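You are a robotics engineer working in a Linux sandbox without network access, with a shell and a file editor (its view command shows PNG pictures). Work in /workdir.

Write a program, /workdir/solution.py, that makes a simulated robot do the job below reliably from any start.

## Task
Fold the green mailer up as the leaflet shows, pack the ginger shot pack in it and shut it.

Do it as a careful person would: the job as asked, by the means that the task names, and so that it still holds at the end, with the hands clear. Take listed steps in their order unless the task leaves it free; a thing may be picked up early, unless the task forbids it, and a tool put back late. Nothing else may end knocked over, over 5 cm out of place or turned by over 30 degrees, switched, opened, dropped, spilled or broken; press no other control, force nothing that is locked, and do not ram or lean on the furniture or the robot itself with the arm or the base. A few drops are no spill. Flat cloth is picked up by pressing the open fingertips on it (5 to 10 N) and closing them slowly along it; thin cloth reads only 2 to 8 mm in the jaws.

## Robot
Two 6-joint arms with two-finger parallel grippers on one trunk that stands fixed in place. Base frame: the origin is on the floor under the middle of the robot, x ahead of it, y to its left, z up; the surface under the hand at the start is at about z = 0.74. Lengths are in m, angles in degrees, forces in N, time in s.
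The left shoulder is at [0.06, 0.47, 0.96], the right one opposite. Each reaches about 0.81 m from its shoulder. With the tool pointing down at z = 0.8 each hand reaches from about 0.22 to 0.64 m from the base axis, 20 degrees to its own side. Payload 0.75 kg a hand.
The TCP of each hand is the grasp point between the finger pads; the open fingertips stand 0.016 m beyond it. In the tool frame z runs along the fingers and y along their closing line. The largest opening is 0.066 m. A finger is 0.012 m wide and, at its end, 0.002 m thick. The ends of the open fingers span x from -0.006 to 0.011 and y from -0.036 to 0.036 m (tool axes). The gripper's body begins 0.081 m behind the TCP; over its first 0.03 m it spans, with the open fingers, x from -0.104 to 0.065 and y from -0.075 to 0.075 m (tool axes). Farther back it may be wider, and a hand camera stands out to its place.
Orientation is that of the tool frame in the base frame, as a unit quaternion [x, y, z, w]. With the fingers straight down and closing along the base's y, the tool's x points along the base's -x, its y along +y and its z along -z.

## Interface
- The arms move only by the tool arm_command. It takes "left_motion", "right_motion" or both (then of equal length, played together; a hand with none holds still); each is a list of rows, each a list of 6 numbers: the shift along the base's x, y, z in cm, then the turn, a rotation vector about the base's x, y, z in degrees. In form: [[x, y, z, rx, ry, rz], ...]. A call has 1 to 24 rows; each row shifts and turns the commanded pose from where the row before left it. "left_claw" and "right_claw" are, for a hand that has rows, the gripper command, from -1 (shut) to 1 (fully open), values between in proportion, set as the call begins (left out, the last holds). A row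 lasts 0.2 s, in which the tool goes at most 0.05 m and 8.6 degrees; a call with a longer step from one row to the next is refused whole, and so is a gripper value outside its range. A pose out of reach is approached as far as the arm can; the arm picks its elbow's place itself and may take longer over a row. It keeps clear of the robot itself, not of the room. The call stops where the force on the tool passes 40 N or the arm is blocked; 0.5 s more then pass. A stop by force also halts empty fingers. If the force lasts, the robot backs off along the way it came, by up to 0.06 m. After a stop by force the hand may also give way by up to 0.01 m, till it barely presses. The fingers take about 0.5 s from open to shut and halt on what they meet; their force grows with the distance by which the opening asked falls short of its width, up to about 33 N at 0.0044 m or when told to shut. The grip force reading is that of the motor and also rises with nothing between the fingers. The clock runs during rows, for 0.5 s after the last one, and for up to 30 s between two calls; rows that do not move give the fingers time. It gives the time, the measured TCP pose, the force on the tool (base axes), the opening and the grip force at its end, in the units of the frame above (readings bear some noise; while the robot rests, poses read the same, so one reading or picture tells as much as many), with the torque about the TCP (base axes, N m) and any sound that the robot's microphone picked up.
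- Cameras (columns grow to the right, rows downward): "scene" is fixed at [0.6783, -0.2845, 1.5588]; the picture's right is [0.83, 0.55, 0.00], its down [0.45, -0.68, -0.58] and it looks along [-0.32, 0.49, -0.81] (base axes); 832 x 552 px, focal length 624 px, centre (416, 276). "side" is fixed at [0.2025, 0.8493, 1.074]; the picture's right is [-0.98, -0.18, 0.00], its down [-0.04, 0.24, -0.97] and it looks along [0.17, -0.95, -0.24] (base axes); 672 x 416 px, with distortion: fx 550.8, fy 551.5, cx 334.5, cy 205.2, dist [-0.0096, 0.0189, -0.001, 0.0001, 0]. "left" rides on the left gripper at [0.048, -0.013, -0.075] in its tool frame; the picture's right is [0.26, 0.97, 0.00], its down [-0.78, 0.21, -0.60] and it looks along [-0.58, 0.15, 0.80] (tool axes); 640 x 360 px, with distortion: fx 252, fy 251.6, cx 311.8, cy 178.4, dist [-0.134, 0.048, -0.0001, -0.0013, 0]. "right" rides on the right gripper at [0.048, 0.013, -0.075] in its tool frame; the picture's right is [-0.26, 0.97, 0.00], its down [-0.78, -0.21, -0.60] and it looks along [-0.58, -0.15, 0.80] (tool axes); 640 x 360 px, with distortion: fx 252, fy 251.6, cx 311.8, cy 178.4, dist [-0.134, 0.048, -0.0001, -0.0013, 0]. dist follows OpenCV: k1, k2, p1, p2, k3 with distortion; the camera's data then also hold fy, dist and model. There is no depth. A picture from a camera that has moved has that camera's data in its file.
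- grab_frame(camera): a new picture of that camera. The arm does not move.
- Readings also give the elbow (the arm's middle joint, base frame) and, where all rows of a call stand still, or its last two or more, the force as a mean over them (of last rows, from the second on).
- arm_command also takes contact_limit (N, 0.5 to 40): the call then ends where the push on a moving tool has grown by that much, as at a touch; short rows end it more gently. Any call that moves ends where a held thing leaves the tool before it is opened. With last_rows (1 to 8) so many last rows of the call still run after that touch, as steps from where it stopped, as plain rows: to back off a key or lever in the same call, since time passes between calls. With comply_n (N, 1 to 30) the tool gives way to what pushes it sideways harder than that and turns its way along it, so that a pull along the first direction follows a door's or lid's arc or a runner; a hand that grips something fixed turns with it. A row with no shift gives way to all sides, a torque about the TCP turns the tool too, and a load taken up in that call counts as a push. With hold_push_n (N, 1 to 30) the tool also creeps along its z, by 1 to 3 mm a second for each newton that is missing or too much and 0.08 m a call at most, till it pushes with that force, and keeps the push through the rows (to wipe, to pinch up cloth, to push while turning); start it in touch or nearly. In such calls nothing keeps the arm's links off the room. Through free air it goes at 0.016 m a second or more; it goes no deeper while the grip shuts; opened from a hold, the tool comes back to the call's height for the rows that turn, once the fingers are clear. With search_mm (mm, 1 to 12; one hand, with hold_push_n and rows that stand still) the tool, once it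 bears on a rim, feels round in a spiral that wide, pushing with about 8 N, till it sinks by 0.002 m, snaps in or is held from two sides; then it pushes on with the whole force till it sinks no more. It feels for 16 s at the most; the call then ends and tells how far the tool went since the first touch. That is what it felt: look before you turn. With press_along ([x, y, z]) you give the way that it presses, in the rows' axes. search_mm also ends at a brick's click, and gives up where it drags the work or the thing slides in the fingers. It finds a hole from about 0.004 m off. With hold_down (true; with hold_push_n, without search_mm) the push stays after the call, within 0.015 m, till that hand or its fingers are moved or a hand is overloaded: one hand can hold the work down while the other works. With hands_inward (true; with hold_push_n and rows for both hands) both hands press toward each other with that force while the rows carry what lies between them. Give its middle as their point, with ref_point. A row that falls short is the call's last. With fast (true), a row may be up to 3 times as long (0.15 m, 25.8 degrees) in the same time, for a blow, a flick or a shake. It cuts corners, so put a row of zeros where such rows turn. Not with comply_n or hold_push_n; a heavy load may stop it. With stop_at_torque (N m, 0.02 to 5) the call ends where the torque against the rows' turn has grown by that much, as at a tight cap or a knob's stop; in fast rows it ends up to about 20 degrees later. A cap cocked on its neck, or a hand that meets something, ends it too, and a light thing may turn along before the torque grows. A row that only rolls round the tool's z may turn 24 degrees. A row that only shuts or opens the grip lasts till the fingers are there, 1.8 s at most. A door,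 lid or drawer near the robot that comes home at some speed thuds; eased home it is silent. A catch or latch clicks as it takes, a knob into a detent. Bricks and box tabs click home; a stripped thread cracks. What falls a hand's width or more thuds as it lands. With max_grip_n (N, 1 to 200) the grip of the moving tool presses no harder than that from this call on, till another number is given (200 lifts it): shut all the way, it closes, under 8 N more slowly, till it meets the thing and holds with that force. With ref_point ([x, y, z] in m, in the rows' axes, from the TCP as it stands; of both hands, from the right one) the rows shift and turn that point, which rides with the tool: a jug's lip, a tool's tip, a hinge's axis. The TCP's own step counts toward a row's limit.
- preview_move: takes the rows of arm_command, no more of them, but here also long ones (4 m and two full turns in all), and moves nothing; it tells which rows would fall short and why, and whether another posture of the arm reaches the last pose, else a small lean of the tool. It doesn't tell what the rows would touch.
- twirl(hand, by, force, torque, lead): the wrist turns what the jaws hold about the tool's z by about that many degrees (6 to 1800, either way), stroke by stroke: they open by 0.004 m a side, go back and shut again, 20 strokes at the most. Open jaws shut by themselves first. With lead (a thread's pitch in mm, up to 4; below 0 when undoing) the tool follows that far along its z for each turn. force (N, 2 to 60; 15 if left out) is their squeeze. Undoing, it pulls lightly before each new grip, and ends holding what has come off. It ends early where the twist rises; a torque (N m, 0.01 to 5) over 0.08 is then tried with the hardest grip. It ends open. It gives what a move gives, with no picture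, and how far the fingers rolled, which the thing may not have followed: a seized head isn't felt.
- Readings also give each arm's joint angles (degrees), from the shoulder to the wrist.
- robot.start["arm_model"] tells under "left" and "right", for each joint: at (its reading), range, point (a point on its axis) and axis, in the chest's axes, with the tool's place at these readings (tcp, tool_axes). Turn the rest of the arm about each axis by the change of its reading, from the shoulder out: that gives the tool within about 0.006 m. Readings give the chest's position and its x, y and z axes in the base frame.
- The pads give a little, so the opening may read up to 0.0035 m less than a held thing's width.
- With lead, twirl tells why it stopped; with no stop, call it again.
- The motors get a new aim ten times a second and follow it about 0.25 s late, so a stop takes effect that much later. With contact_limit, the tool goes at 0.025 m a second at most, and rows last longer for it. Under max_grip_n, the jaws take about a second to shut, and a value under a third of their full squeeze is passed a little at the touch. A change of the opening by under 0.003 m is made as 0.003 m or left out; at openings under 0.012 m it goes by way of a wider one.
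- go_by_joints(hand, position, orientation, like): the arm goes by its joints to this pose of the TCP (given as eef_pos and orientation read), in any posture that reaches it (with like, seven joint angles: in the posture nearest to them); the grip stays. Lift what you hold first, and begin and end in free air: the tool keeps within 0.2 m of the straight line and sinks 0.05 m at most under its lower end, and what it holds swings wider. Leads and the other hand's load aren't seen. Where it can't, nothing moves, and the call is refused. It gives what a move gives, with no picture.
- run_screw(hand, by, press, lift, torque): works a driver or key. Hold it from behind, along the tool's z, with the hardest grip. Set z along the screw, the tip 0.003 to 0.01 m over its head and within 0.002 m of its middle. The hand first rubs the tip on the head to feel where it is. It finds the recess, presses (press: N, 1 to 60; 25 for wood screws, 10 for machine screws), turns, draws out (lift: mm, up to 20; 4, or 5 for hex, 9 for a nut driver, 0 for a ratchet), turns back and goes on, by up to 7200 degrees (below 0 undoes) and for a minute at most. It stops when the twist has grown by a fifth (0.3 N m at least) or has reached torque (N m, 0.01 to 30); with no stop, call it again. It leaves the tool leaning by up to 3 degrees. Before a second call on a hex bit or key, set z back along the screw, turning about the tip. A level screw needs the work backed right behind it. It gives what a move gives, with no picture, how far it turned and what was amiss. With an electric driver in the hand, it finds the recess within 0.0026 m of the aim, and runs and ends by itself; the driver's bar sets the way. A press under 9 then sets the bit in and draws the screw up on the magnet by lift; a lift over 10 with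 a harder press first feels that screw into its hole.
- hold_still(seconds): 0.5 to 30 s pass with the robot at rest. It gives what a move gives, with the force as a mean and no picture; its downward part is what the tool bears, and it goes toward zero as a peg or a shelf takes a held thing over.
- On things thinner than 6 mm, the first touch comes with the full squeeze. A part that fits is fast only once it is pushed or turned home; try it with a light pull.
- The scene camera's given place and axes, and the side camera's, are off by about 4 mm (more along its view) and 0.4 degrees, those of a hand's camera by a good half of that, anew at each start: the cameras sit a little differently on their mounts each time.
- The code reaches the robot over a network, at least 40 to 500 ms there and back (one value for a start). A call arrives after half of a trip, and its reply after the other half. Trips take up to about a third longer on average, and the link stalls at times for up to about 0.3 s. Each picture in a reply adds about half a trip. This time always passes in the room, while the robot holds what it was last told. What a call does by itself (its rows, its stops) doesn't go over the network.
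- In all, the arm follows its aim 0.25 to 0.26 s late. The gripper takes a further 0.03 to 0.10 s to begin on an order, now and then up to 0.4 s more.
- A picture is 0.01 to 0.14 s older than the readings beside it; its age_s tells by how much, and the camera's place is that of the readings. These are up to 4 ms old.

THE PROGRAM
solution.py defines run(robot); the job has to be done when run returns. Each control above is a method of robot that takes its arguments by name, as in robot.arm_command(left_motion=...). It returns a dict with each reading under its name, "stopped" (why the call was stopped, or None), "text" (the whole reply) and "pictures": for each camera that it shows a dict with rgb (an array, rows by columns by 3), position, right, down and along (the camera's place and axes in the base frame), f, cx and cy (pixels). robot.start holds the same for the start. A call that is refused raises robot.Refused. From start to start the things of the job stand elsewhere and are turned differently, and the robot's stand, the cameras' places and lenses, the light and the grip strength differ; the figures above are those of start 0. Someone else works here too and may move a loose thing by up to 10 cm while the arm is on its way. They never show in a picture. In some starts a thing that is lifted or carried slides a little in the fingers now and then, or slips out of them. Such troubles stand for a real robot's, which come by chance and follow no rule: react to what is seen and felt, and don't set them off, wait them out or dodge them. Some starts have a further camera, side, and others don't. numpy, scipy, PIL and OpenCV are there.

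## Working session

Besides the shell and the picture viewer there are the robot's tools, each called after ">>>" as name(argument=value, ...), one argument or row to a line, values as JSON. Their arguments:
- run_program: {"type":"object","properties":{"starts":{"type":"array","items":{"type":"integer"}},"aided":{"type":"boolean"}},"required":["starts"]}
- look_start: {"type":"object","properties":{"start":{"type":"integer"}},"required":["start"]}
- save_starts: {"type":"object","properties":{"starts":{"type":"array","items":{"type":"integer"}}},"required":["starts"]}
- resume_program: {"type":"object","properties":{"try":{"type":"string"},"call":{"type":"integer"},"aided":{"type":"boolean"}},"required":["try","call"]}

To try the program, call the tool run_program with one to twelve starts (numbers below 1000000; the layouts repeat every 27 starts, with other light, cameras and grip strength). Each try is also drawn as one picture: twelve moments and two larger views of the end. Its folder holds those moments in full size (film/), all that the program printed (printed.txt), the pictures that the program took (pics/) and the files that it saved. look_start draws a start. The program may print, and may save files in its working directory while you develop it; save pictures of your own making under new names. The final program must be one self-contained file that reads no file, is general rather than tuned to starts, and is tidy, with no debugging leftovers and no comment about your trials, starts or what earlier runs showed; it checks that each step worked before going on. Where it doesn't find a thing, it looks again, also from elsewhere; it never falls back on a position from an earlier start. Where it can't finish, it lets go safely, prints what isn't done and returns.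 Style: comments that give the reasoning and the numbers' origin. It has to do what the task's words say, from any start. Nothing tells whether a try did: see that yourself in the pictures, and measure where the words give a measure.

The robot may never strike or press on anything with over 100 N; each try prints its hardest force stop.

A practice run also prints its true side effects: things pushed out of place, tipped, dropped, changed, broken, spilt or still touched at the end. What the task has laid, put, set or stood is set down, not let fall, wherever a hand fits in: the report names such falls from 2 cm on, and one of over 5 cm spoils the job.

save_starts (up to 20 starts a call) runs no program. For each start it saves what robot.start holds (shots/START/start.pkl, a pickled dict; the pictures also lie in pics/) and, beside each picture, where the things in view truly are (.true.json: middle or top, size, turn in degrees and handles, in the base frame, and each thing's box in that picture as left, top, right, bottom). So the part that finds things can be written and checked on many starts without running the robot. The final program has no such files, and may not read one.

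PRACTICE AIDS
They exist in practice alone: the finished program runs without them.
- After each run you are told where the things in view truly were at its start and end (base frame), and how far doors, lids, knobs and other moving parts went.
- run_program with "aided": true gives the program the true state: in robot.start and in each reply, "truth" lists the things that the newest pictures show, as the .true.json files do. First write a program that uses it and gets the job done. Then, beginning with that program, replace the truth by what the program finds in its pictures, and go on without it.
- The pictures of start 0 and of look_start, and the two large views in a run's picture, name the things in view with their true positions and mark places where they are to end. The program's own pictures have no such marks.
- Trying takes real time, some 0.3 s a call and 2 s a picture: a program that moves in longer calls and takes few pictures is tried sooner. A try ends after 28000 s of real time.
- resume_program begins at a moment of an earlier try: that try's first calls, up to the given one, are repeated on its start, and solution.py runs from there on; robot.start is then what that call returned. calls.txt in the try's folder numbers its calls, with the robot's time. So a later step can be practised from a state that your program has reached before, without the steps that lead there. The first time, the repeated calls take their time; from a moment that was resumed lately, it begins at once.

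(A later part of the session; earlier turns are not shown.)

View /workdir/view/a.png

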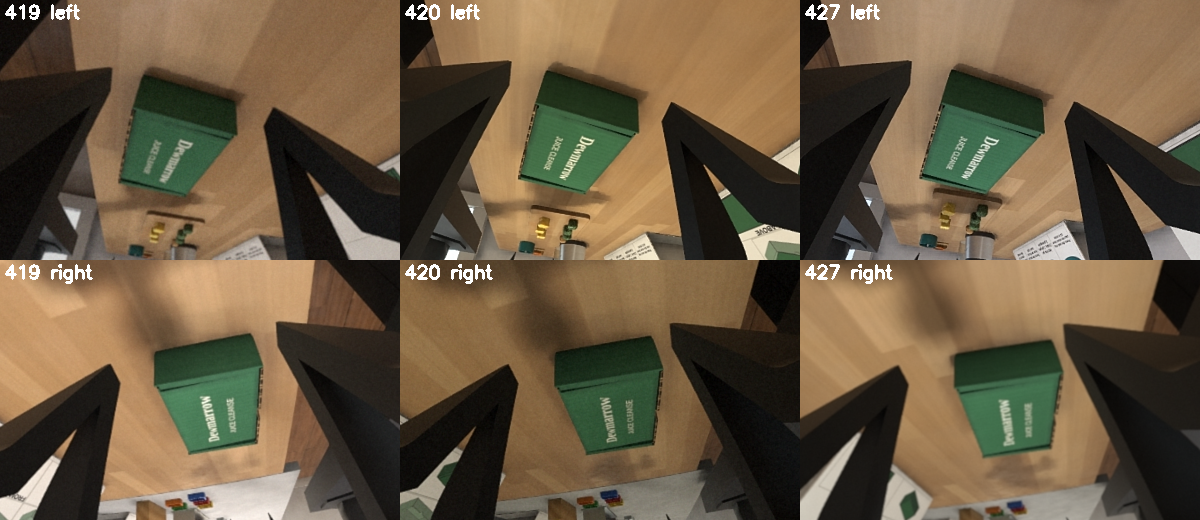

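>>> run_program(
  starts=[429,430,431,432,433,434,435,436,437,438,439,440],
)

```text
start 429: the program ran to its end; ended at 1178 s after 653 calls; force stops 0; side effects: none; picture: runs/100_start429/film.png
truly, at the start (base frame, m): green mailer middle [0.367, 0.115, 0.741], turned -74.0 degrees; ginger shot pack middle [0.508, -0.115, 0.758], turned 46.0 degrees; green mailer inside top [0.371, 0.116, 0.743], turned -74.0 degrees; green mailer right inner wall middle [0.412, -0.045, 0.741], turned to 0.0 degrees (shut 90.0, open 0.0); green mailer right front ear middle [0.323, -0.009, 0.741], turned to -0.0 degrees (shut 90.0, open 0.0); green mailer left outer wall middle [0.337, 0.224, 0.741], turned to -0.0 degrees (shut 90.0, open 0.0); green mailer right wall top middle [0.405, -0.02, 0.741], turned to 0.0 degrees (shut 90.0, open 0.0); green mailer left wall top middle [0.329, 0.25, 0.741], turned to 0.0 degrees (shut 90.0, open 0.0); green mailer left back ear middle [0.411, 0.239, 0.741], turned to 0.0 degrees (shut 90.0, open 0.0); green mailer left inner wall middle [0.322, 0.276, 0.741], turned to 0.0 degrees (shut 90.0, open 0.0); green mailer right outer wall middle [0.397, 0.007, 0.741], turned to 0.0 degrees (shut 90.0, open 0.0); green mailer left front ear middle [0.266, 0.199, 0.741], turned to -0.0 degrees (shut 90.0, open 0.0); green mailer back wall middle [0.441, 0.136, 0.741], turned to -0.0 degrees (shut 90.0, open 0.0); green mailer left lid wing middle [0.489, 0.247, 0.741], turned to 0.0 degrees (shut 90.0, open 0.0); green mailer front wall middle [0.294, 0.095, 0.741], turned to 0.0 degrees (shut 90.0, open 0.0); green mailer right back ear middle [0.468, 0.032, 0.741], turned to 0.0 degrees (shut 90.0, open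 0.0)
truly, at the end (base frame, m): green mailer middle [0.358, 0.004, 0.741], turned -95.0 degrees; ginger shot pack middle [0.362, 0.005, 0.761], turned 85.0 degrees; green mailer inside top [0.362, 0.004, 0.743], turned -95.0 degrees; pineapple cube middle [0.41, -0.275, 0.764], turned -111.0 degrees; green mailer right wall top middle [0.351, -0.081, 0.789], turned to 93.9 degrees (shut 90.0, open 0.0); green mailer left wall top middle [0.366, 0.089, 0.789], turned to 89.5 degrees (shut 90.0, open 0.0); green mailer right outer wall middle [0.35, -0.084, 0.766], turned to 89.4 degrees (shut 90.0, open 0.0); green mailer left outer wall middle [0.366, 0.093, 0.766], turned to 89.4 degrees (shut 90.0, open 0.0); green mailer left front ear middle [0.336, 0.092, 0.764], turned to 89.4 degrees (shut 90.0, open 0.0); green mailer right back ear middle [0.38, -0.083, 0.763], turned to 89.5 degrees (shut 90.0, open 0.0); green mailer right inner wall middle [0.351, -0.077, 0.765], turned to 85.2 degrees (shut 90.0, open 0.0); green mailer left inner wall middle [0.366, 0.085, 0.766], turned to 89.7 degrees (shut 90.0, open 0.0); green mailer right front ear middle [0.321, -0.078, 0.764], turned to 89.4 degrees (shut 90.0, open 0.0); green mailer right lid wing middle [0.352, -0.068, 0.77], turned to 103.4 degrees (shut 90.0, open 0.0); green mailer left lid wing middle [0.365, 0.077, 0.77], turned to 102.0 degrees (shut 90.0, open 0.0); green mailer left back ear middle [0.395, 0.086, 0.763], turned to 89.5 degrees (shut 90.0, open 0.0)
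truly, parts that move: green mailer right inner wall turns from 90 (shut) to 0 (open) degrees: 0 at the start, 0 to 99.9 on the way, 85.2 at the end; green mailer right front ear turns from 90 (shut) to 0 (open) degrees: -0 at the start, -12.5 to 149.2 on the way, 89.4 at the end; green mailer left outer wall turns from 90 (shut) to 0 (open) degrees: -0 at the start, -0 to 90.6 on the way, 89.4 at the end; green mailer right wall top turns from 90 (shut) to 0 (open) degrees: 0 at the start, -0.2 to 98.7 on the way, 93.9 at the end; green mailer left wall top turns from 90 (shut) to 0 (open) degrees: 0 at the start, 0 to 99.9 on the way, 89.5 at the end; green mailer left back ear turns from 90 (shut) to 0 (open) degrees: 0 at the start, -15.7 to 151.2 on the way, 89.5 at the end; green mailer left inner wall turns from 90 (shut) to 0 (open) degrees: 0 at the start, 0 to 100.2 on the way, 89.7 at the end; green mailer right outer wall turns from 90 (shut) to 0 (open) degrees: 0 at the start, 0 to 90.6 on the way, 89.4 at the end
The mailer is folded, packed and shut.

start 430: the program ran to its end; ended at 1215 s after 642 calls; force stops 0; side effects: none; picture: runs/100_start430/film.png
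truly, at the start (base frame, m): green mailer middle [0.284, 0.126, 0.741], turned -80.0 degrees; ginger shot pack middle [0.513, -0.018, 0.758], turned 21.0 degrees; green mailer inside top [0.288, 0.127, 0.743], turned -80.0 degrees; green mailer right inner wall middle [0.314, -0.037, 0.741], turned to 0.0 degrees (shut 90.0, open 0.0); green mailer right wall top middle [0.309, -0.011, 0.741], turned to 0.0 degrees (shut 90.0, open 0.0); green mailer right outer wall middle [0.304, 0.016, 0.741], turned to 0.0 degrees (shut 90.0, open 0.0); green mailer right back ear middle [0.377, 0.034, 0.741], turned to 0.0 degrees (shut 90.0, open 0.0); green mailer right front ear middle [0.23, 0.007, 0.741], turned to -0.0 degrees (shut 90.0, open 0.0); green mailer right lid wing middle [0.451, 0.061, 0.741], turned to 0.0 degrees (shut 90.0, open 0.0); green mailer back wall middle [0.36, 0.14, 0.741], turned to -0.0 degrees (shut 90.0, open 0.0); kale wad middle [0.431, -0.2, 0.764], turned -85.0 degrees; pineapple cube middle [0.36, -0.225, 0.764], turned -111.0 degrees; green mailer lid middle [0.433, 0.154, 0.741], turned to -0.0 degrees (shut 90.0, open 0.0); green mailer front wall middle [0.209, 0.113, 0.741], turned to 0.0 degrees (shut 90.0, open 0.0); green mailer left back ear middle [0.339, 0.246, 0.741], turned to 0.0 degrees (shut 90.0, open 0.0); green mailer left inner wall middle [0.254, 0.29, 0.741], turned to 0.0 degrees (shut 90.0, open 0.0)
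truly, at the end (base frame, m): green mailer middle [0.361, 0.011, 0.741], turned -94.0 degrees; ginger shot pack middle [0.366, 0.011, 0.761], turned 84.0 degrees; green mailer inside top [0.365, 0.011, 0.743], turned -94.0 degrees; pineapple cube middle [0.36, -0.225, 0.764], turned -111.0 degrees; kale wad middle [0.431, -0.2, 0.764], turned -85.0 degrees; pineapple cube middle [0.355, -0.285, 0.764], turned -97.0 degrees; kale wad middle [0.427, -0.257, 0.764], turned -98.0 degrees; green mailer left wall top middle [0.368, 0.096, 0.789], turned to 92.2 degrees (shut 90.0, open 0.0); green mailer right wall top middle [0.355, -0.074, 0.789], turned to 89.2 degrees (shut 90.0, open 0.0); green mailer left outer wall middle [0.368, 0.099, 0.766], turned to 89.4 degrees (shut 90.0, open 0.0); small chopping board middle [0.395, -0.285, 0.746], turned -90.0 degrees; green mailer left front ear middle [0.337, 0.098, 0.764], turned to 89.4 degrees (shut 90.0, open 0.0); green mailer right outer wall middle [0.355, -0.077, 0.766], turned to 89.4 degrees (shut 90.0, open 0.0); green mailer left inner wall middle [0.367, 0.092, 0.766], turned to 87.0 degrees (shut 90.0, open 0.0); green mailer right inner wall middle [0.355, -0.07, 0.766], turned to 90.0 degrees (shut 90.0, open 0.0); green mailer left lid wing middle [0.367, 0.084, 0.77], turned to 102.0 degrees (shut 90.0, open 0.0)
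truly, parts that move: green mailer right inner wall turns from 90 (shut) to 0 (open) degrees: 0 at the start, 0 to 109.2 on the way, 90 at the end; green mailer right wall top turns from 90 (shut) to 0 (open) degrees: 0 at the start, -0.2 to 99.1 on the way, 89.2 at the end; green mailer right outer wall turns from 90 (shut) to 0 (open) degrees: 0 at the start, 0 to 90.5 on the way, 89.4 at the end; green mailer right back ear turns from 90 (shut) to 0 (open) degrees: 0 at the start, -26.2 to 150.5 on the way, 89.5 at the end; green mailer right front ear turns from 90 (shut) to 0 (open) degrees: -0 at the start, -10.3 to 146.7 on the way, 89.4 at the end; green mailer right lid wing turns from 90 (shut) to 0 (open) degrees: 0 at the start, 0 to 172 on the way, 103.4 at the end; green mailer back wall turns from 90 (shut) to 0 (open) degrees: -0 at the start, -0 to 147.2 on the way, 91.5 at the end; green mailer lid turns from 90 (shut) to 0 (open) degrees: -0 at the start, -1.9 to 91.2 on the way, 91.2 at the end
The mailer is folded, packed and shut.

start 431: the program ran to its end; ended at 1175 s after 646 calls; force stops 0; side effects: none; picture: runs/100_start431/film.png
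truly, at the start (base frame, m): green mailer middle [0.358, 0.054, 0.741], turned -93.0 degrees; ginger shot pack middle [0.537, -0.212, 0.758], turned 97.0 degrees; green mailer inside top [0.362, 0.054, 0.743], turned -93.0 degrees; green mailer left outer wall middle [0.363, 0.167, 0.741], turned to -0.0 degrees (shut 90.0, open 0.0); green mailer left wall top middle [0.365, 0.194, 0.741], turned to 0.0 degrees (shut 90.0, open 0.0); green mailer left inner wall middle [0.366, 0.221, 0.741], turned to 0.0 degrees (shut 90.0, open 0.0); green mailer left back ear middle [0.438, 0.158, 0.741], turned to 0.0 degrees (shut 90.0, open 0.0); green mailer left front ear middle [0.288, 0.165, 0.741], turned to -0.0 degrees (shut 90.0, open 0.0); green mailer right inner wall middle [0.35, -0.112, 0.741], turned to 0.0 degrees (shut 90.0, open 0.0); green mailer right wall top middle [0.351, -0.085, 0.741], turned to 0.0 degrees (shut 90.0, open 0.0); green mailer back wall middle [0.435, 0.051, 0.741], turned to -0.0 degrees (shut 90.0, open 0.0); green mailer left lid wing middle [0.515, 0.141, 0.741], turned to 0.0 degrees (shut 90.0, open 0.0); green mailer front wall middle [0.282, 0.058, 0.741], turned to 0.0 degrees (shut 90.0, open 0.0); green mailer right outer wall middle [0.353, -0.058, 0.741], turned to 0.0 degrees (shut 90.0, open 0.0); pineapple cube middle [0.41, -0.375, 0.764], turned -111.0 degrees; green mailer right back ear middle [0.428, -0.057, 0.741], turned to 0.0 degrees (shut 90.0, open 0.0)
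truly, at the end (base frame, m): green mailer middle [0.353, 0.003, 0.741], turned -96.0 degrees; ginger shot pack middle [0.353, 0.0, 0.761], turned 85.0 degrees; green mailer inside top [0.357, 0.002, 0.743], turned -96.0 degrees; green mailer left wall top middle [0.363, 0.088, 0.789], turned to 93.6 degrees (shut 90.0, open 0.0); green mailer right wall top middle [0.344, -0.082, 0.789], turned to 94.3 degrees (shut 90.0, open 0.0); green mailer left outer wall middle [0.363, 0.091, 0.766], turned to 89.4 degrees (shut 90.0, open 0.0); green mailer right outer wall middle [0.344, -0.085, 0.766], turned to 89.4 degrees (shut 90.0, open 0.0); green mailer left front ear middle [0.332, 0.091, 0.764], turned to 89.4 degrees (shut 90.0, open 0.0); green mailer right back ear middle [0.373, -0.085, 0.764], turned to 89.5 degrees (shut 90.0, open 0.0); green mailer left inner wall middle [0.362, 0.084, 0.765], turned to 85.6 degrees (shut 90.0, open 0.0); green mailer right inner wall middle [0.345, -0.078, 0.765], turned to 84.8 degrees (shut 90.0, open 0.0); green mailer left lid wing middle [0.361, 0.076, 0.77], turned to 101.5 degrees (shut 90.0, open 0.0); green mailer right front ear middle [0.314, -0.079, 0.764], turned to 89.4 degrees (shut 90.0, open 0.0); green mailer right lid wing middle [0.345, -0.07, 0.77], turned to 103.1 degrees (shut 90.0, open 0.0); green mailer left back ear middle [0.392, 0.084, 0.764], turned to 89.5 degrees (shut 90.0, open 0.0); pineapple cube middle [0.41, -0.375, 0.764], turned -111.0 degrees
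truly, parts that move: green mailer left outer wall turns from 90 (shut) to 0 (open) degrees: -0 at the start, -0 to 90.6 on the way, 89.4 at the end; green mailer left wall top turns from 90 (shut) to 0 (open) degrees: 0 at the start, 0 to 99.1 on the way, 93.6 at the end; green mailer left inner wall turns from 90 (shut) to 0 (open) degrees: 0 at the start, 0 to 100.2 on the way, 85.6 at the end; green mailer left back ear turns from 90 (shut) to 0 (open) degrees: 0 at the start, -22 to 145.8 on the way, 89.5 at the end; green mailer left front ear turns from 90 (shut) to 0 (open) degrees: -0 at the start, -9 to 143.9 on the way, 89.4 at the end; green mailer right inner wall turns from 90 (shut) to 0 (open) degrees: 0 at the start, 0 to 99.8 on the way, 84.8 at the end; green mailer right wall top turns from 90 (shut) to 0 (open) degrees: 0 at the start, -0.2 to 99 on the way, 94.3 at the end; green mailer back wall turns from 90 (shut) to 0 (open) degrees: -0 at the start, -0 to 145.7 on the way, 91.4 at the end
The mailer is folded, packed and shut.

start 432: the program ran to its end; ended at 1310 s after 669 calls; force stops 0; side effects: none; picture: runs/100_start432/film.png
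truly, at the start (base frame, m): green mailer middle [0.283, 0.094, 0.741], turned -70.0 degrees; ginger shot pack middle [0.393, -0.127, 0.758], turned 5.0 degrees; green mailer inside top [0.287, 0.096, 0.743], turned -70.0 degrees; green mailer right inner wall middle [0.341, -0.062, 0.741], turned to 0.0 degrees (shut 90.0, open 0.0); green mailer right wall top middle [0.332, -0.037, 0.741], turned to 0.0 degrees (shut 90.0, open 0.0); green mailer right outer wall middle [0.322, -0.011, 0.741], turned to 0.0 degrees (shut 90.0, open 0.0); green mailer right front ear middle [0.25, -0.032, 0.741], turned to -0.0 degrees (shut 90.0, open 0.0); green mailer right back ear middle [0.391, 0.02, 0.741], turned to 0.0 degrees (shut 90.0, open 0.0); green mailer left lid wing middle [0.393, 0.236, 0.741], turned to 0.0 degrees (shut 90.0, open 0.0); kale wad middle [0.381, -0.25, 0.764], turned -85.0 degrees; pineapple cube middle [0.31, -0.275, 0.764], turned -111.0 degrees; green mailer tuck flap middle [0.492, 0.172, 0.741], turned to 0.0 degrees (shut 90.0, open 0.0); green mailer lid middle [0.425, 0.147, 0.741], turned to -0.0 degrees (shut 90.0, open 0.0); green mailer left back ear middle [0.316, 0.221, 0.741], turned to 0.0 degrees (shut 90.0, open 0.0); green mailer right lid wing middle [0.459, 0.059, 0.741], turned to 0.0 degrees (shut 90.0, open 0.0); green mailer front wall middle [0.211, 0.068, 0.741], turned to 0.0 degrees (shut 90.0, open 0.0)
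truly, at the end (base frame, m): green mailer middle [0.353, -0.003, 0.741], turned -97.0 degrees; ginger shot pack middle [0.354, -0.003, 0.761], turned 83.0 degrees; green mailer inside top [0.357, -0.003, 0.743], turned -97.0 degrees; kale wad middle [0.374, -0.25, 0.764], turned -87.0 degrees; pineapple cube middle [0.31, -0.275, 0.764], turned -111.0 degrees; green mailer right wall top middle [0.342, -0.087, 0.789], turned to 93.5 degrees (shut 90.0, open 0.0); green mailer left wall top middle [0.364, 0.082, 0.789], turned to 92.8 degrees (shut 90.0, open 0.0); kale wad middle [0.377, -0.307, 0.764], turned -98.0 degrees; green mailer right outer wall middle [0.342, -0.091, 0.766], turned to 89.4 degrees (shut 90.0, open 0.0); green mailer right back ear middle [0.371, -0.091, 0.763], turned to 89.5 degrees (shut 90.0, open 0.0); green mailer right inner wall middle [0.343, -0.084, 0.765], turned to 85.6 degrees (shut 90.0, open 0.0); green mailer left outer wall middle [0.364, 0.085, 0.766], turned to 89.4 degrees (shut 90.0, open 0.0); green mailer right lid wing middle [0.344, -0.075, 0.77], turned to 103.4 degrees (shut 90.0, open 0.0); green mailer right front ear middle [0.312, -0.083, 0.764], turned to 89.4 degrees (shut 90.0, open 0.0); green mailer left inner wall middle [0.363, 0.078, 0.766], turned to 86.4 degrees (shut 90.0, open 0.0); green mailer left lid wing middle [0.362, 0.07, 0.77], turned to 102.1 degrees (shut 90.0, open 0.0)
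truly, parts that move: green mailer right inner wall turns from 90 (shut) to 0 (open) degrees: 0 at the start, 0 to 100 on the way, 85.6 at the end; green mailer right wall top turns from 90 (shut) to 0 (open) degrees: 0 at the start, -0.2 to 98.2 on the way, 93.5 at the end; green mailer right outer wall turns from 90 (shut) to 0 (open) degrees: 0 at the start, 0 to 90.8 on the way, 89.4 at the end; green mailer right front ear turns from 90 (shut) to 0 (open) degrees: -0 at the start, -9.2 to 148.3 on the way, 89.4 at the end; green mailer right back ear turns from 90 (shut) to 0 (open) degrees: 0 at the start, -16.5 to 148.9 on the way, 89.5 at the end; green mailer left lid wing turns from 90 (shut) to 0 (open) degrees: 0 at the start, -0.1 to 172 on the way, 102.1 at the end; green mailer tuck flap turns from 90 (shut) to 0 (open) degrees: 0 at the start, -0.1 to 116.7 on the way, 88.2 at the end; green mailer lid turns from 90 (shut) to 0 (open) degrees: -0 at the start, -1.5 to 91.2 on the way, 91.2 at the end
The mailer is folded, packed and shut.

start 433: the program ran to its end; ended at 1269 s after 621 calls; force stops 0; side effects: none; picture: runs/100_start433/film.png
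truly, at the start (base frame, m): green mailer middle [0.311, 0.012, 0.741], turned -81.0 degrees; ginger shot pack middle [0.465, -0.211, 0.758], turned 86.0 degrees; green mailer inside top [0.315, 0.012, 0.743], turned -81.0 degrees; green mailer right inner wall middle [0.337, -0.153, 0.741], turned to 0.0 degrees (shut 90.0, open 0.0); green mailer right wall top middle [0.332, -0.126, 0.741], turned to 0.0 degrees (shut 90.0, open 0.0); green mailer right outer wall middle [0.328, -0.099, 0.741], turned to 0.0 degrees (shut 90.0, open 0.0); green mailer right front ear middle [0.253, -0.106, 0.741], turned to -0.0 degrees (shut 90.0, open 0.0); green mailer right back ear middle [0.402, -0.083, 0.741], turned to 0.0 degrees (shut 90.0, open 0.0); green mailer front wall middle [0.235, 0.0, 0.741], turned to 0.0 degrees (shut 90.0, open 0.0); green mailer right lid wing middle [0.476, -0.057, 0.741], turned to 0.0 degrees (shut 90.0, open 0.0); green mailer left outer wall middle [0.293, 0.123, 0.741], turned to -0.0 degrees (shut 90.0, open 0.0); green mailer back wall middle [0.386, 0.024, 0.741], turned to -0.0 degrees (shut 90.0, open 0.0); green mailer left front ear middle [0.22, 0.106, 0.741], turned to -0.0 degrees (shut 90.0, open 0.0); green mailer left wall top middle [0.289, 0.15, 0.741], turned to 0.0 degrees (shut 90.0, open 0.0); kale wad middle [0.431, -0.35, 0.764], turned -85.0 degrees; green mailer left inner wall middle [0.285, 0.176, 0.741], turned to 0.0 degrees (shut 90.0, open 0.0)
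truly, at the end (base frame, m): green mailer middle [0.358, 0.011, 0.741], turned -97.0 degrees; ginger shot pack middle [0.36, 0.012, 0.761], turned 82.0 degrees; green mailer inside top [0.362, 0.011, 0.743], turned -97.0 degrees; green mailer right wall top middle [0.348, -0.073, 0.789], turned to 91.9 degrees (shut 90.0, open 0.0); green mailer left wall top middle [0.369, 0.096, 0.789], turned to 89.7 degrees (shut 90.0, open 0.0); green mailer right outer wall middle [0.347, -0.077, 0.766], turned to 89.4 degrees (shut 90.0, open 0.0); green mailer left front ear middle [0.339, 0.1, 0.764], turned to 89.4 degrees (shut 90.0, open 0.0); green mailer left outer wall middle [0.369, 0.099, 0.766], turned to 89.4 degrees (shut 90.0, open 0.0); green mailer right back ear middle [0.377, -0.077, 0.764], turned to 89.5 degrees (shut 90.0, open 0.0); green mailer right inner wall middle [0.348, -0.069, 0.766], turned to 87.2 degrees (shut 90.0, open 0.0); green mailer left inner wall middle [0.368, 0.092, 0.766], turned to 89.5 degrees (shut 90.0, open 0.0); green mailer right lid wing middle [0.349, -0.061, 0.77], turned to 103.2 degrees (shut 90.0, open 0.0); green mailer right front ear middle [0.318, -0.069, 0.764], turned to 89.4 degrees (shut 90.0, open 0.0); green mailer left lid wing middle [0.367, 0.084, 0.77], turned to 101.7 degrees (shut 90.0, open 0.0); green mailer left back ear middle [0.398, 0.092, 0.764], turned to 89.5 degrees (shut 90.0, open 0.0); kale wad middle [0.431, -0.35, 0.764], turned -85.0 degrees
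truly, parts that move: green mailer right inner wall turns from 90 (shut) to 0 (open) degrees: 0 at the start, 0 to 107.3 on the way, 87.2 at the end; green mailer right wall top turns from 90 (shut) to 0 (open) degrees: 0 at the start, -0.2 to 98.6 on the way, 91.9 at the end; green mailer right outer wall turns from 90 (shut) to 0 (open) degrees: 0 at the start, 0 to 90.6 on the way, 89.4 at the end; green mailer right front ear turns from 90 (shut) to 0 (open) degrees: -0 at the start, -8.5 to 148.7 on the way, 89.4 at the end; green mailer right back ear turns from 90 (shut) to 0 (open) degrees: 0 at the start, -12.8 to 147.8 on the way, 89.5 at the end; green mailer front wall turns from 90 (shut) to 0 (open) degrees: 0 at the start, 0 to 138.6 on the way, 89.1 at the end; green mailer right lid wing turns from 90 (shut) to 0 (open) degrees: 0 at the start, 0 to 172 on the way, 103.2 at the end; green mailer left outer wall turns from 90 (shut) to 0 (open) degrees: -0 at the start, -0 to 90.6 on the way, 89.4 at the end
The mailer is folded, packed and shut.

start 434: the program ran to its end; ended at 1530 s after 820 calls; force stops 0; side effects: none; picture: runs/100_start434/film.png
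truly, at the start (base frame, m): green mailer middle [0.34, 0.206, 0.741], turned -69.0 degrees; ginger shot pack middle [0.368, -0.099, 0.758], turned -158.0 degrees; green mailer inside top [0.344, 0.208, 0.743], turned -69.0 degrees; green mailer right inner wall middle [0.399, 0.05, 0.741], turned to 0.0 degrees (shut 90.0, open 0.0); green mailer right wall top middle [0.389, 0.076, 0.741], turned to 0.0 degrees (shut 90.0, open 0.0); green mailer right front ear middle [0.307, 0.079, 0.741], turned to -0.0 degrees (shut 90.0, open 0.0); green mailer right outer wall middle [0.38, 0.101, 0.741], turned to 0.0 degrees (shut 90.0, open 0.0); kale wad middle [0.381, -0.2, 0.764], turned -85.0 degrees; green mailer left back ear middle [0.372, 0.334, 0.741], turned to 0.0 degrees (shut 90.0, open 0.0); green mailer left inner wall middle [0.281, 0.362, 0.741], turned to 0.0 degrees (shut 90.0, open 0.0); green mailer left lid wing middle [0.449, 0.348, 0.741], turned to 0.0 degrees (shut 90.0, open 0.0); green mailer left wall top middle [0.29, 0.337, 0.741], turned to 0.0 degrees (shut 90.0, open 0.0); pineapple cube middle [0.31, -0.225, 0.764], turned -111.0 degrees; green mailer left outer wall middle [0.3, 0.312, 0.741], turned to -0.0 degrees (shut 90.0, open 0.0); green mailer right back ear middle [0.448, 0.132, 0.741], turned to 0.0 degrees (shut 90.0, open 0.0); kale wad middle [0.377, -0.257, 0.764], turned -98.0 degrees
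truly, at the end (base frame, m): green mailer middle [0.353, 0.008, 0.741], turned -94.0 degrees; ginger shot pack middle [0.351, 0.007, 0.761], turned -98.0 degrees; green mailer inside top [0.357, 0.008, 0.743], turned -94.0 degrees; pineapple cube middle [0.31, -0.225, 0.764], turned -111.0 degrees; kale wad middle [0.382, -0.193, 0.764], turned -90.0 degrees; kale wad middle [0.353, -0.263, 0.764], turned -97.0 degrees; pineapple cube middle [0.305, -0.285, 0.764], turned -97.0 degrees; green mailer left wall top middle [0.359, 0.093, 0.79], turned to 83.0 degrees (shut 90.0, open 0.0); green mailer right wall top middle [0.347, -0.077, 0.789], turned to 93.3 degrees (shut 90.0, open 0.0); small chopping board middle [0.345, -0.285, 0.746], turned -90.0 degrees; green mailer left outer wall middle [0.359, 0.096, 0.766], turned to 89.4 degrees (shut 90.0, open 0.0); green mailer left front ear middle [0.329, 0.095, 0.764], turned to 89.4 degrees (shut 90.0, open 0.0); kale wad middle [0.385, -0.315, 0.764], turned -110.0 degrees; green mailer right outer wall middle [0.347, -0.08, 0.766], turned to 89.4 degrees (shut 90.0, open 0.0); green mailer left inner wall middle [0.358, 0.089, 0.767], turned to 96.0 degrees (shut 90.0, open 0.0); green mailer left lid wing middle [0.358, 0.081, 0.77], turned to 101.6 degrees (shut 90.0, open 0.0)
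truly, parts that move: green mailer right inner wall turns from 90 (shut) to 0 (open) degrees: 0 at the start, 0 to 109.8 on the way, 85.8 at the end; green mailer right wall top turns from 90 (shut) to 0 (open) degrees: 0 at the start, -0.2 to 98.7 on the way, 93.3 at the end; green mailer right front ear turns from 90 (shut) to 0 (open) degrees: -0 at the start, -8.5 to 151.2 on the way, 89.4 at the end; green mailer right outer wall turns from 90 (shut) to 0 (open) degrees: 0 at the start, 0 to 90.5 on the way, 89.4 at the end; green mailer left back ear turns from 90 (shut) to 0 (open) degrees: 0 at the start, -18.1 to 146.5 on the way, 89.4 at the end; green mailer left inner wall turns from 90 (shut) to 0 (open) degrees: 0 at the start, 0 to 108.8 on the way, 96 at the end; green mailer left lid wing turns from 90 (shut) to 0 (open) degrees: 0 at the start, 0 to 172 on the way, 101.6 at the end; green mailer left wall top turns from 90 (shut) to 0 (open) degrees: 0 at the start, 0 to 99.5 on the way, 83 at the end
While putting the pack in: the pack could not be gripped.
The mailer is folded, packed and shut.

start 435: the program ran to its end; ended at 1243 s after 704 calls; force stops 0; side effects: none; picture: runs/100_start435/film.png
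truly, at the start (base frame, m): green mailer middle [0.289, -0.012, 0.741], turned -79.0 degrees; ginger shot pack middle [0.495, -0.179, 0.758], turned -51.0 degrees; green mailer inside top [0.293, -0.012, 0.743], turned -79.0 degrees; kale wad middle [0.431, -0.3, 0.764], turned -85.0 degrees; kale wad middle [0.427, -0.357, 0.764], turned -98.0 degrees; pineapple cube middle [0.36, -0.325, 0.764], turned -111.0 degrees; pineapple cube middle [0.355, -0.385, 0.764], turned -97.0 degrees; kale wad middle [0.435, -0.415, 0.764], turned -110.0 degrees; small chopping board middle [0.395, -0.385, 0.746], turned -90.0 degrees; pineapple cube middle [0.363, -0.447, 0.764], turned -95.0 degrees; ginger nub middle [0.431, -0.47, 0.763], turned -82.0 degrees; green mailer right inner wall middle [0.32, -0.176, 0.741], turned to 0.0 degrees (shut 90.0, open 0.0); green mailer right wall top middle [0.315, -0.15, 0.741], turned to 0.0 degrees (shut 90.0, open 0.0); green mailer right back ear middle [0.383, -0.104, 0.741], turned to 0.0 degrees (shut 90.0, open 0.0); green mailer right outer wall middle [0.31, -0.123, 0.741], turned to 0.0 degrees (shut 90.0, open 0.0); green mailer left outer wall middle [0.268, 0.098, 0.741], turned to -0.0 degrees (shut 90.0, open 0.0)
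truly, at the end (base frame, m): green mailer middle [0.359, 0.005, 0.741], turned -94.0 degrees; ginger shot pack middle [0.363, 0.007, 0.761], turned 86.0 degrees; green mailer inside top [0.363, 0.005, 0.743], turned -94.0 degrees; green mailer left wall top middle [0.365, 0.09, 0.79], turned to 88.7 degrees (shut 90.0, open 0.0); green mailer right wall top middle [0.352, -0.08, 0.789], turned to 93.4 degrees (shut 90.0, open 0.0); pineapple cube middle [0.36, -0.325, 0.764], turned -111.0 degrees; green mailer left outer wall middle [0.366, 0.094, 0.766], turned to 89.4 degrees (shut 90.0, open 0.0); green mailer right outer wall middle [0.352, -0.083, 0.766], turned to 89.4 degrees (shut 90.0, open 0.0); green mailer left front ear middle [0.335, 0.093, 0.764], turned to 89.4 degrees (shut 90.0, open 0.0); kale wad middle [0.431, -0.3, 0.764], turned -85.0 degrees; green mailer left inner wall middle [0.365, 0.087, 0.766], turned to 90.4 degrees (shut 90.0, open 0.0); green mailer right back ear middle [0.382, -0.082, 0.764], turned to 89.5 degrees (shut 90.0, open 0.0); green mailer right inner wall middle [0.353, -0.076, 0.765], turned to 85.7 degrees (shut 90.0, open 0.0); green mailer right front ear middle [0.322, -0.077, 0.764], turned to 89.4 degrees (shut 90.0, open 0.0); green mailer left lid wing middle [0.364, 0.079, 0.77], turned to 101.9 degrees (shut 90.0, open 0.0); green mailer right lid wing middle [0.353, -0.067, 0.77], turned to 103.4 degrees (shut 90.0, open 0.0)
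truly, parts that move: green mailer right inner wall turns from 90 (shut) to 0 (open) degrees: 0 at the start, 0 to 108.5 on the way, 85.7 at the end; green mailer right wall top turns from 90 (shut) to 0 (open) degrees: 0 at the start, -0.2 to 98.6 on the way, 93.4 at the end; green mailer right back ear turns from 90 (shut) to 0 (open) degrees: 0 at the start, -15.3 to 150 on the way, 89.5 at the end; green mailer right outer wall turns from 90 (shut) to 0 (open) degrees: 0 at the start, 0 to 90.6 on the way, 89.4 at the end; green mailer left outer wall turns from 90 (shut) to 0 (open) degrees: -0 at the start, -0 to 90.6 on the way, 89.4 at the end; green mailer right front ear turns from 90 (shut) to 0 (open) degrees: -0 at the start, -14.5 to 150.5 on the way, 89.4 at the end; green mailer left inner wall turns from 90 (shut) to 0 (open) degrees: 0 at the start, 0 to 109.1 on the way, 90.4 at the end; green mailer left wall top turns from 90 (shut) to 0 (open) degrees: 0 at the start, 0 to 99.4 on the way, 88.7 at the end
The mailer is folded, packed and shut.

start 436: the program ran to its end; ended at 1274 s after 614 calls; force stops 0; side effects: none; picture: runs/100_start436/film.png
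truly, at the start (base frame, m): green mailer middle [0.274, -0.063, 0.741], turned -94.0 degrees; ginger shot pack middle [0.568, -0.273, 0.758], turned 27.0 degrees; green mailer inside top [0.278, -0.064, 0.743], turned -94.0 degrees; pineapple cube middle [0.36, -0.375, 0.764], turned -111.0 degrees; kale wad middle [0.431, -0.35, 0.764], turned -85.0 degrees; kale wad middle [0.427, -0.407, 0.764], turned -98.0 degrees; pineapple cube middle [0.355, -0.435, 0.764], turned -97.0 degrees; small chopping board middle [0.395, -0.435, 0.746], turned -90.0 degrees; kale wad middle [0.435, -0.465, 0.764], turned -110.0 degrees; pineapple cube middle [0.363, -0.497, 0.764], turned -95.0 degrees; ginger nub middle [0.431, -0.52, 0.763], turned -82.0 degrees; green mailer right inner wall middle [0.263, -0.23, 0.741], turned to 0.0 degrees (shut 90.0, open 0.0); green mailer right back ear middle [0.342, -0.176, 0.741], turned to 0.0 degrees (shut 90.0, open 0.0); green mailer right lid wing middle [0.42, -0.168, 0.741], turned to 0.0 degrees (shut 90.0, open 0.0); green mailer right wall top middle [0.265, -0.203, 0.741], turned to 0.0 degrees (shut 90.0, open 0.0); green mailer left outer wall middle [0.282, 0.049, 0.741], turned to -0.0 degrees (shut 90.0, open 0.0)
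truly, at the end (base frame, m): green mailer middle [0.357, 0.002, 0.741], turned -96.0 degrees; ginger shot pack middle [0.358, 0.003, 0.761], turned 83.0 degrees; green mailer inside top [0.361, 0.002, 0.743], turned -96.0 degrees; green mailer right wall top middle [0.347, -0.082, 0.789], turned to 93.0 degrees (shut 90.0, open 0.0); green mailer left wall top middle [0.366, 0.087, 0.789], turned to 94.7 degrees (shut 90.0, open 0.0); green mailer right outer wall middle [0.347, -0.086, 0.766], turned to 89.4 degrees (shut 90.0, open 0.0); green mailer left outer wall middle [0.366, 0.09, 0.766], turned to 89.4 degrees (shut 90.0, open 0.0); green mailer left front ear middle [0.336, 0.09, 0.765], turned to 89.4 degrees (shut 90.0, open 0.0); green mailer right back ear middle [0.377, -0.086, 0.764], turned to 89.5 degrees (shut 90.0, open 0.0); green mailer right inner wall middle [0.348, -0.079, 0.766], turned to 86.2 degrees (shut 90.0, open 0.0); green mailer left inner wall middle [0.366, 0.083, 0.765], turned to 84.4 degrees (shut 90.0, open 0.0); green mailer right lid wing middle [0.349, -0.07, 0.77], turned to 103.3 degrees (shut 90.0, open 0.0); green mailer right front ear middle [0.317, -0.079, 0.764], turned to 89.4 degrees (shut 90.0, open 0.0); green mailer left lid wing middle [0.365, 0.075, 0.77], turned to 102.2 degrees (shut 90.0, open 0.0); green mailer left back ear middle [0.395, 0.084, 0.764], turned to 89.5 degrees (shut 90.0, open 0.0); kale wad middle [0.431, -0.35, 0.764], turned -85.0 degrees
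truly, parts that move: green mailer right inner wall turns from 90 (shut) to 0 (open) degrees: 0 at the start, 0 to 103.8 on the way, 86.2 at the end; green mailer right back ear turns from 90 (shut) to 0 (open) degrees: 0 at the start, -26.6 to 152.7 on the way, 89.5 at the end; green mailer right lid wing turns from 90 (shut) to 0 (open) degrees: 0 at the start, 0 to 172 on the way, 103.3 at the end; green mailer right wall top turns from 90 (shut) to 0 (open) degrees: 0 at the start, -0.1 to 99.5 on the way, 93 at the end; green mailer left outer wall turns from 90 (shut) to 0 (open) degrees: -0 at the start, -0.6 to 90.6 on the way, 89.4 at the end; green mailer right outer wall turns from 90 (shut) to 0 (open) degrees: 0 at the start, 0 to 90.6 on the way, 89.4 at the end; green mailer right front ear turns from 90 (shut) to 0 (open) degrees: -0 at the start, -9 to 147.3 on the way, 89.4 at the end; green mailer back wall turns from 90 (shut) to 0 (open) degrees: -0 at the start, -0 to 147.3 on the way, 91.4 at the end
The mailer is folded, packed and shut.

start 437: the program ran to its end; ended at 1171 s after 635 calls; force stops 0; side effects: none; picture: runs/100_start437/film.png
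truly, at the start (base frame, m): green mailer middle [0.391, -0.025, 0.741], turned -89.0 degrees; ginger shot pack middle [0.603, -0.212, 0.758], turned -118.0 degrees; green mailer inside top [0.395, -0.025, 0.743], turned -89.0 degrees; green mailer left front ear middle [0.314, 0.081, 0.741], turned to -0.0 degrees (shut 90.0, open 0.0); green mailer left outer wall middle [0.389, 0.088, 0.741], turned to -0.0 degrees (shut 90.0, open 0.0); green mailer left wall top middle [0.388, 0.115, 0.741], turned to 0.0 degrees (shut 90.0, open 0.0); green mailer left inner wall middle [0.387, 0.142, 0.741], turned to 0.0 degrees (shut 90.0, open 0.0); green mailer right inner wall middle [0.395, -0.191, 0.741], turned to 0.0 degrees (shut 90.0, open 0.0); green mailer right wall top middle [0.394, -0.165, 0.741], turned to 0.0 degrees (shut 90.0, open 0.0); green mailer front wall middle [0.315, -0.026, 0.741], turned to 0.0 degrees (shut 90.0, open 0.0); green mailer right outer wall middle [0.394, -0.137, 0.741], turned to 0.0 degrees (shut 90.0, open 0.0); green mailer right front ear middle [0.318, -0.134, 0.741], turned to -0.0 degrees (shut 90.0, open 0.0); green mailer left back ear middle [0.464, 0.084, 0.741], turned to 0.0 degrees (shut 90.0, open 0.0); pineapple cube middle [0.41, -0.375, 0.764], turned -111.0 degrees; green mailer back wall middle [0.468, -0.023, 0.741], turned to -0.0 degrees (shut 90.0, open 0.0); green mailer right back ear middle [0.469, -0.131, 0.741], turned to 0.0 degrees (shut 90.0, open 0.0)
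truly, at the end (base frame, m): green mailer middle [0.36, 0.001, 0.741], turned -99.0 degrees; ginger shot pack middle [0.36, -0.001, 0.761], turned -98.0 degrees; green mailer inside top [0.364, 0.0, 0.743], turned -99.0 degrees; green mailer left wall top middle [0.373, 0.085, 0.789], turned to 91.7 degrees (shut 90.0, open 0.0); green mailer right wall top middle [0.347, -0.084, 0.789], turned to 92.8 degrees (shut 90.0, open 0.0); green mailer left front ear middle [0.343, 0.089, 0.764], turned to 89.4 degrees (shut 90.0, open 0.0); green mailer left outer wall middle [0.373, 0.088, 0.766], turned to 89.4 degrees (shut 90.0, open 0.0); green mailer right outer wall middle [0.346, -0.087, 0.766], turned to 89.4 degrees (shut 90.0, open 0.0); green mailer left inner wall middle [0.372, 0.081, 0.766], turned to 87.5 degrees (shut 90.0, open 0.0); green mailer right back ear middle [0.376, -0.088, 0.764], turned to 89.5 degrees (shut 90.0, open 0.0); green mailer right inner wall middle [0.347, -0.08, 0.766], turned to 86.3 degrees (shut 90.0, open 0.0); green mailer left lid wing middle [0.371, 0.073, 0.77], turned to 102.0 degrees (shut 90.0, open 0.0); green mailer right front ear middle [0.317, -0.079, 0.764], turned to 89.4 degrees (shut 90.0, open 0.0); green mailer right lid wing middle [0.349, -0.072, 0.77], turned to 103.4 degrees (shut 90.0, open 0.0); green mailer left back ear middle [0.402, 0.08, 0.764], turned to 89.5 degrees (shut 90.0, open 0.0); pineapple cube middle [0.41, -0.375, 0.764], turned -111.0 degrees
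truly, parts that move: green mailer left front ear turns from 90 (shut) to 0 (open) degrees: -0 at the start, -12.6 to 145.2 on the way, 89.4 at the end; green mailer left outer wall turns from 90 (shut) to 0 (open) degrees: -0 at the start, -0 to 90.6 on the way, 89.4 at the end; green mailer left wall top turns from 90 (shut) to 0 (open) degrees: 0 at the start, 0 to 99.7 on the way, 91.7 at the end; green mailer left inner wall turns from 90 (shut) to 0 (open) degrees: 0 at the start, 0 to 99.4 on the way, 87.5 at the end; green mailer right inner wall turns from 90 (shut) to 0 (open) degrees: 0 at the start, 0 to 102.2 on the way, 86.3 at the end; green mailer right wall top turns from 90 (shut) to 0 (open) degrees: 0 at the start, -0.2 to 94.5 on the way, 92.8 at the end; green mailer front wall turns from 90 (shut) to 0 (open) degrees: 0 at the start, 0 to 140.5 on the way, 89.2 at the end; green mailer right outer wall turns from 90 (shut) to 0 (open) degrees: 0 at the start, 0 to 90.6 on the way, 89.4 at the end
The mailer is folded, packed and shut.

start 438: the program ran to its end; ended at 1322 s after 654 calls; force stops 0; side effects: none; picture: runs/100_start438/film.png
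truly, at the start (base frame, m): green mailer middle [0.333, 0.093, 0.741], turned -111.0 degrees; ginger shot pack middle [0.421, -0.131, 0.758], turned -167.0 degrees; green mailer inside top [0.336, 0.091, 0.743], turned -111.0 degrees; kale wad middle [0.381, -0.25, 0.764], turned -85.0 degrees; green mailer right lid wing middle [0.443, -0.049, 0.741], turned to 0.0 degrees (shut 90.0, open 0.0); green mailer right back ear middle [0.365, -0.034, 0.741], turned to 0.0 degrees (shut 90.0, open 0.0); pineapple cube middle [0.31, -0.275, 0.764], turned -111.0 degrees; kale wad middle [0.377, -0.307, 0.764], turned -98.0 degrees; green mailer right inner wall middle [0.274, -0.063, 0.741], turned to 0.0 degrees (shut 90.0, open 0.0); green mailer right wall top middle [0.283, -0.038, 0.741], turned to 0.0 degrees (shut 90.0, open 0.0); green mailer right outer wall middle [0.293, -0.012, 0.741], turned to 0.0 degrees (shut 90.0, open 0.0); green mailer front wall middle [0.261, 0.12, 0.741], turned to 0.0 degrees (shut 90.0, open 0.0); pineapple cube middle [0.305, -0.335, 0.764], turned -97.0 degrees; green mailer left outer wall middle [0.372, 0.198, 0.741], turned to -0.0 degrees (shut 90.0, open 0.0); green mailer left front ear middle [0.3, 0.22, 0.741], turned to -0.0 degrees (shut 90.0, open 0.0); small chopping board middle [0.345, -0.335, 0.746], turned -90.0 degrees
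truly, at the end (base frame, m): green mailer middle [0.36, 0.005, 0.741], turned -95.0 degrees; ginger shot pack middle [0.363, 0.004, 0.761], turned -95.0 degrees; green mailer inside top [0.364, 0.005, 0.743], turned -95.0 degrees; kale wad middle [0.381, -0.25, 0.764], turned -85.0 degrees; pineapple cube middle [0.31, -0.275, 0.764], turned -111.0 degrees; green mailer left wall top middle [0.367, 0.09, 0.79], turned to 84.3 degrees (shut 90.0, open 0.0); green mailer right wall top middle [0.353, -0.08, 0.789], turned to 93.4 degrees (shut 90.0, open 0.0); kale wad middle [0.377, -0.307, 0.764], turned -98.0 degrees; green mailer left outer wall middle [0.367, 0.093, 0.766], turned to 89.4 degrees (shut 90.0, open 0.0); green mailer left front ear middle [0.337, 0.092, 0.764], turned to 89.4 degrees (shut 90.0, open 0.0); green mailer right outer wall middle [0.353, -0.083, 0.766], turned to 89.4 degrees (shut 90.0, open 0.0); green mailer left inner wall middle [0.367, 0.086, 0.767], turned to 94.8 degrees (shut 90.0, open 0.0); green mailer left lid wing middle [0.366, 0.078, 0.77], turned to 101.7 degrees (shut 90.0, open 0.0); green mailer right inner wall middle [0.354, -0.076, 0.765], turned to 85.7 degrees (shut 90.0, open 0.0); green mailer right front ear middle [0.323, -0.077, 0.764], turned to 89.4 degrees (shut 90.0, open 0.0); green mailer right back ear middle [0.383, -0.082, 0.764], turned to 89.5 degrees (shut 90.0, open 0.0)
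truly, parts that move: green mailer right lid wing turns from 90 (shut) to 0 (open) degrees: 0 at the start, 0 to 172 on the way, 103.4 at the end; green mailer right back ear turns from 90 (shut) to 0 (open) degrees: 0 at the start, -27.3 to 148.8 on the way, 89.5 at the end; green mailer right inner wall turns from 90 (shut) to 0 (open) degrees: 0 at the start, 0 to 108 on the way, 85.7 at the end; green mailer right wall top turns from 90 (shut) to 0 (open) degrees: 0 at the start, -0.2 to 99.6 on the way, 93.4 at the end; green mailer right outer wall turns from 90 (shut) to 0 (open) degrees: 0 at the start, 0 to 90.5 on the way, 89.4 at the end; green mailer front wall turns from 90 (shut) to 0 (open) degrees: 0 at the start, 0 to 136.8 on the way, 89.2 at the end; green mailer left outer wall turns from 90 (shut) to 0 (open) degrees: -0 at the start, -0 to 90.6 on the way, 89.4 at the end; green mailer left front ear turns from 90 (shut) to 0 (open) degrees: -0 at the start, -4.8 to 145.4 on the way, 89.4 at the end
The mailer is folded, packed and shut.

start 439: the program ran to its end; ended at 1304 s after 680 calls; force stops 0; side effects: none; picture: runs/100_start439/film.png
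truly, at the start (base frame, m): green mailer middle [0.267, 0.012, 0.741], turned -127.0 degrees; ginger shot pack middle [0.409, -0.276, 0.758], turned 163.0 degrees; green mailer inside top [0.271, 0.009, 0.743], turned -127.0 degrees; green mailer left outer wall middle [0.336, 0.101, 0.741], turned to -0.0 degrees (shut 90.0, open 0.0); green mailer left wall top middle [0.353, 0.123, 0.741], turned to 0.0 degrees (shut 90.0, open 0.0); green mailer left back ear middle [0.393, 0.051, 0.741], turned to 0.0 degrees (shut 90.0, open 0.0); green mailer left inner wall middle [0.369, 0.144, 0.741], turned to 0.0 degrees (shut 90.0, open 0.0); kale wad middle [0.381, -0.4, 0.764], turned -85.0 degrees; green mailer left front ear middle [0.273, 0.143, 0.741], turned to -0.0 degrees (shut 90.0, open 0.0); green mailer back wall middle [0.328, -0.035, 0.741], turned to -0.0 degrees (shut 90.0, open 0.0); green mailer left lid wing middle [0.446, -0.006, 0.741], turned to 0.0 degrees (shut 90.0, open 0.0); green mailer front wall middle [0.207, 0.058, 0.741], turned to 0.0 degrees (shut 90.0, open 0.0); kale wad middle [0.377, -0.457, 0.764], turned -98.0 degrees; green mailer lid middle [0.388, -0.08, 0.741], turned to -0.0 degrees (shut 90.0, open 0.0); pineapple cube middle [0.31, -0.425, 0.764], turned -111.0 degrees; green mailer tuck flap middle [0.444, -0.124, 0.741], turned to 0.0 degrees (shut 90.0, open 0.0)
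truly, at the end (base frame, m): green mailer middle [0.365, 0.003, 0.741], turned -94.0 degrees; ginger shot pack middle [0.368, 0.0, 0.761], turned -93.0 degrees; green mailer inside top [0.369, 0.002, 0.743], turned -94.0 degrees; green mailer right wall top middle [0.359, -0.082, 0.789], turned to 94.2 degrees (shut 90.0, open 0.0); green mailer left wall top middle [0.37, 0.088, 0.789], turned to 91.0 degrees (shut 90.0, open 0.0); green mailer right outer wall middle [0.359, -0.086, 0.766], turned to 89.4 degrees (shut 90.0, open 0.0); green mailer left outer wall middle [0.371, 0.091, 0.766], turned to 89.4 degrees (shut 90.0, open 0.0); green mailer left front ear middle [0.34, 0.089, 0.764], turned to 89.4 degrees (shut 90.0, open 0.0); green mailer right inner wall middle [0.36, -0.079, 0.765], turned to 85.0 degrees (shut 90.0, open 0.0); green mailer left inner wall middle [0.37, 0.084, 0.766], turned to 88.2 degrees (shut 90.0, open 0.0); green mailer right back ear middle [0.389, -0.084, 0.764], turned to 89.5 degrees (shut 90.0, open 0.0); green mailer right lid wing middle [0.36, -0.07, 0.77], turned to 103.4 degrees (shut 90.0, open 0.0); green mailer left lid wing middle [0.37, 0.076, 0.77], turned to 101.6 degrees (shut 90.0, open 0.0); green mailer left back ear middle [0.4, 0.086, 0.764], turned to 89.5 degrees (shut 90.0, open 0.0); kale wad middle [0.381, -0.4, 0.764], turned -85.0 degrees; green mailer lid middle [0.365, 0.003, 0.787], turned to 91.3 degrees (shut 90.0, open 0.0)
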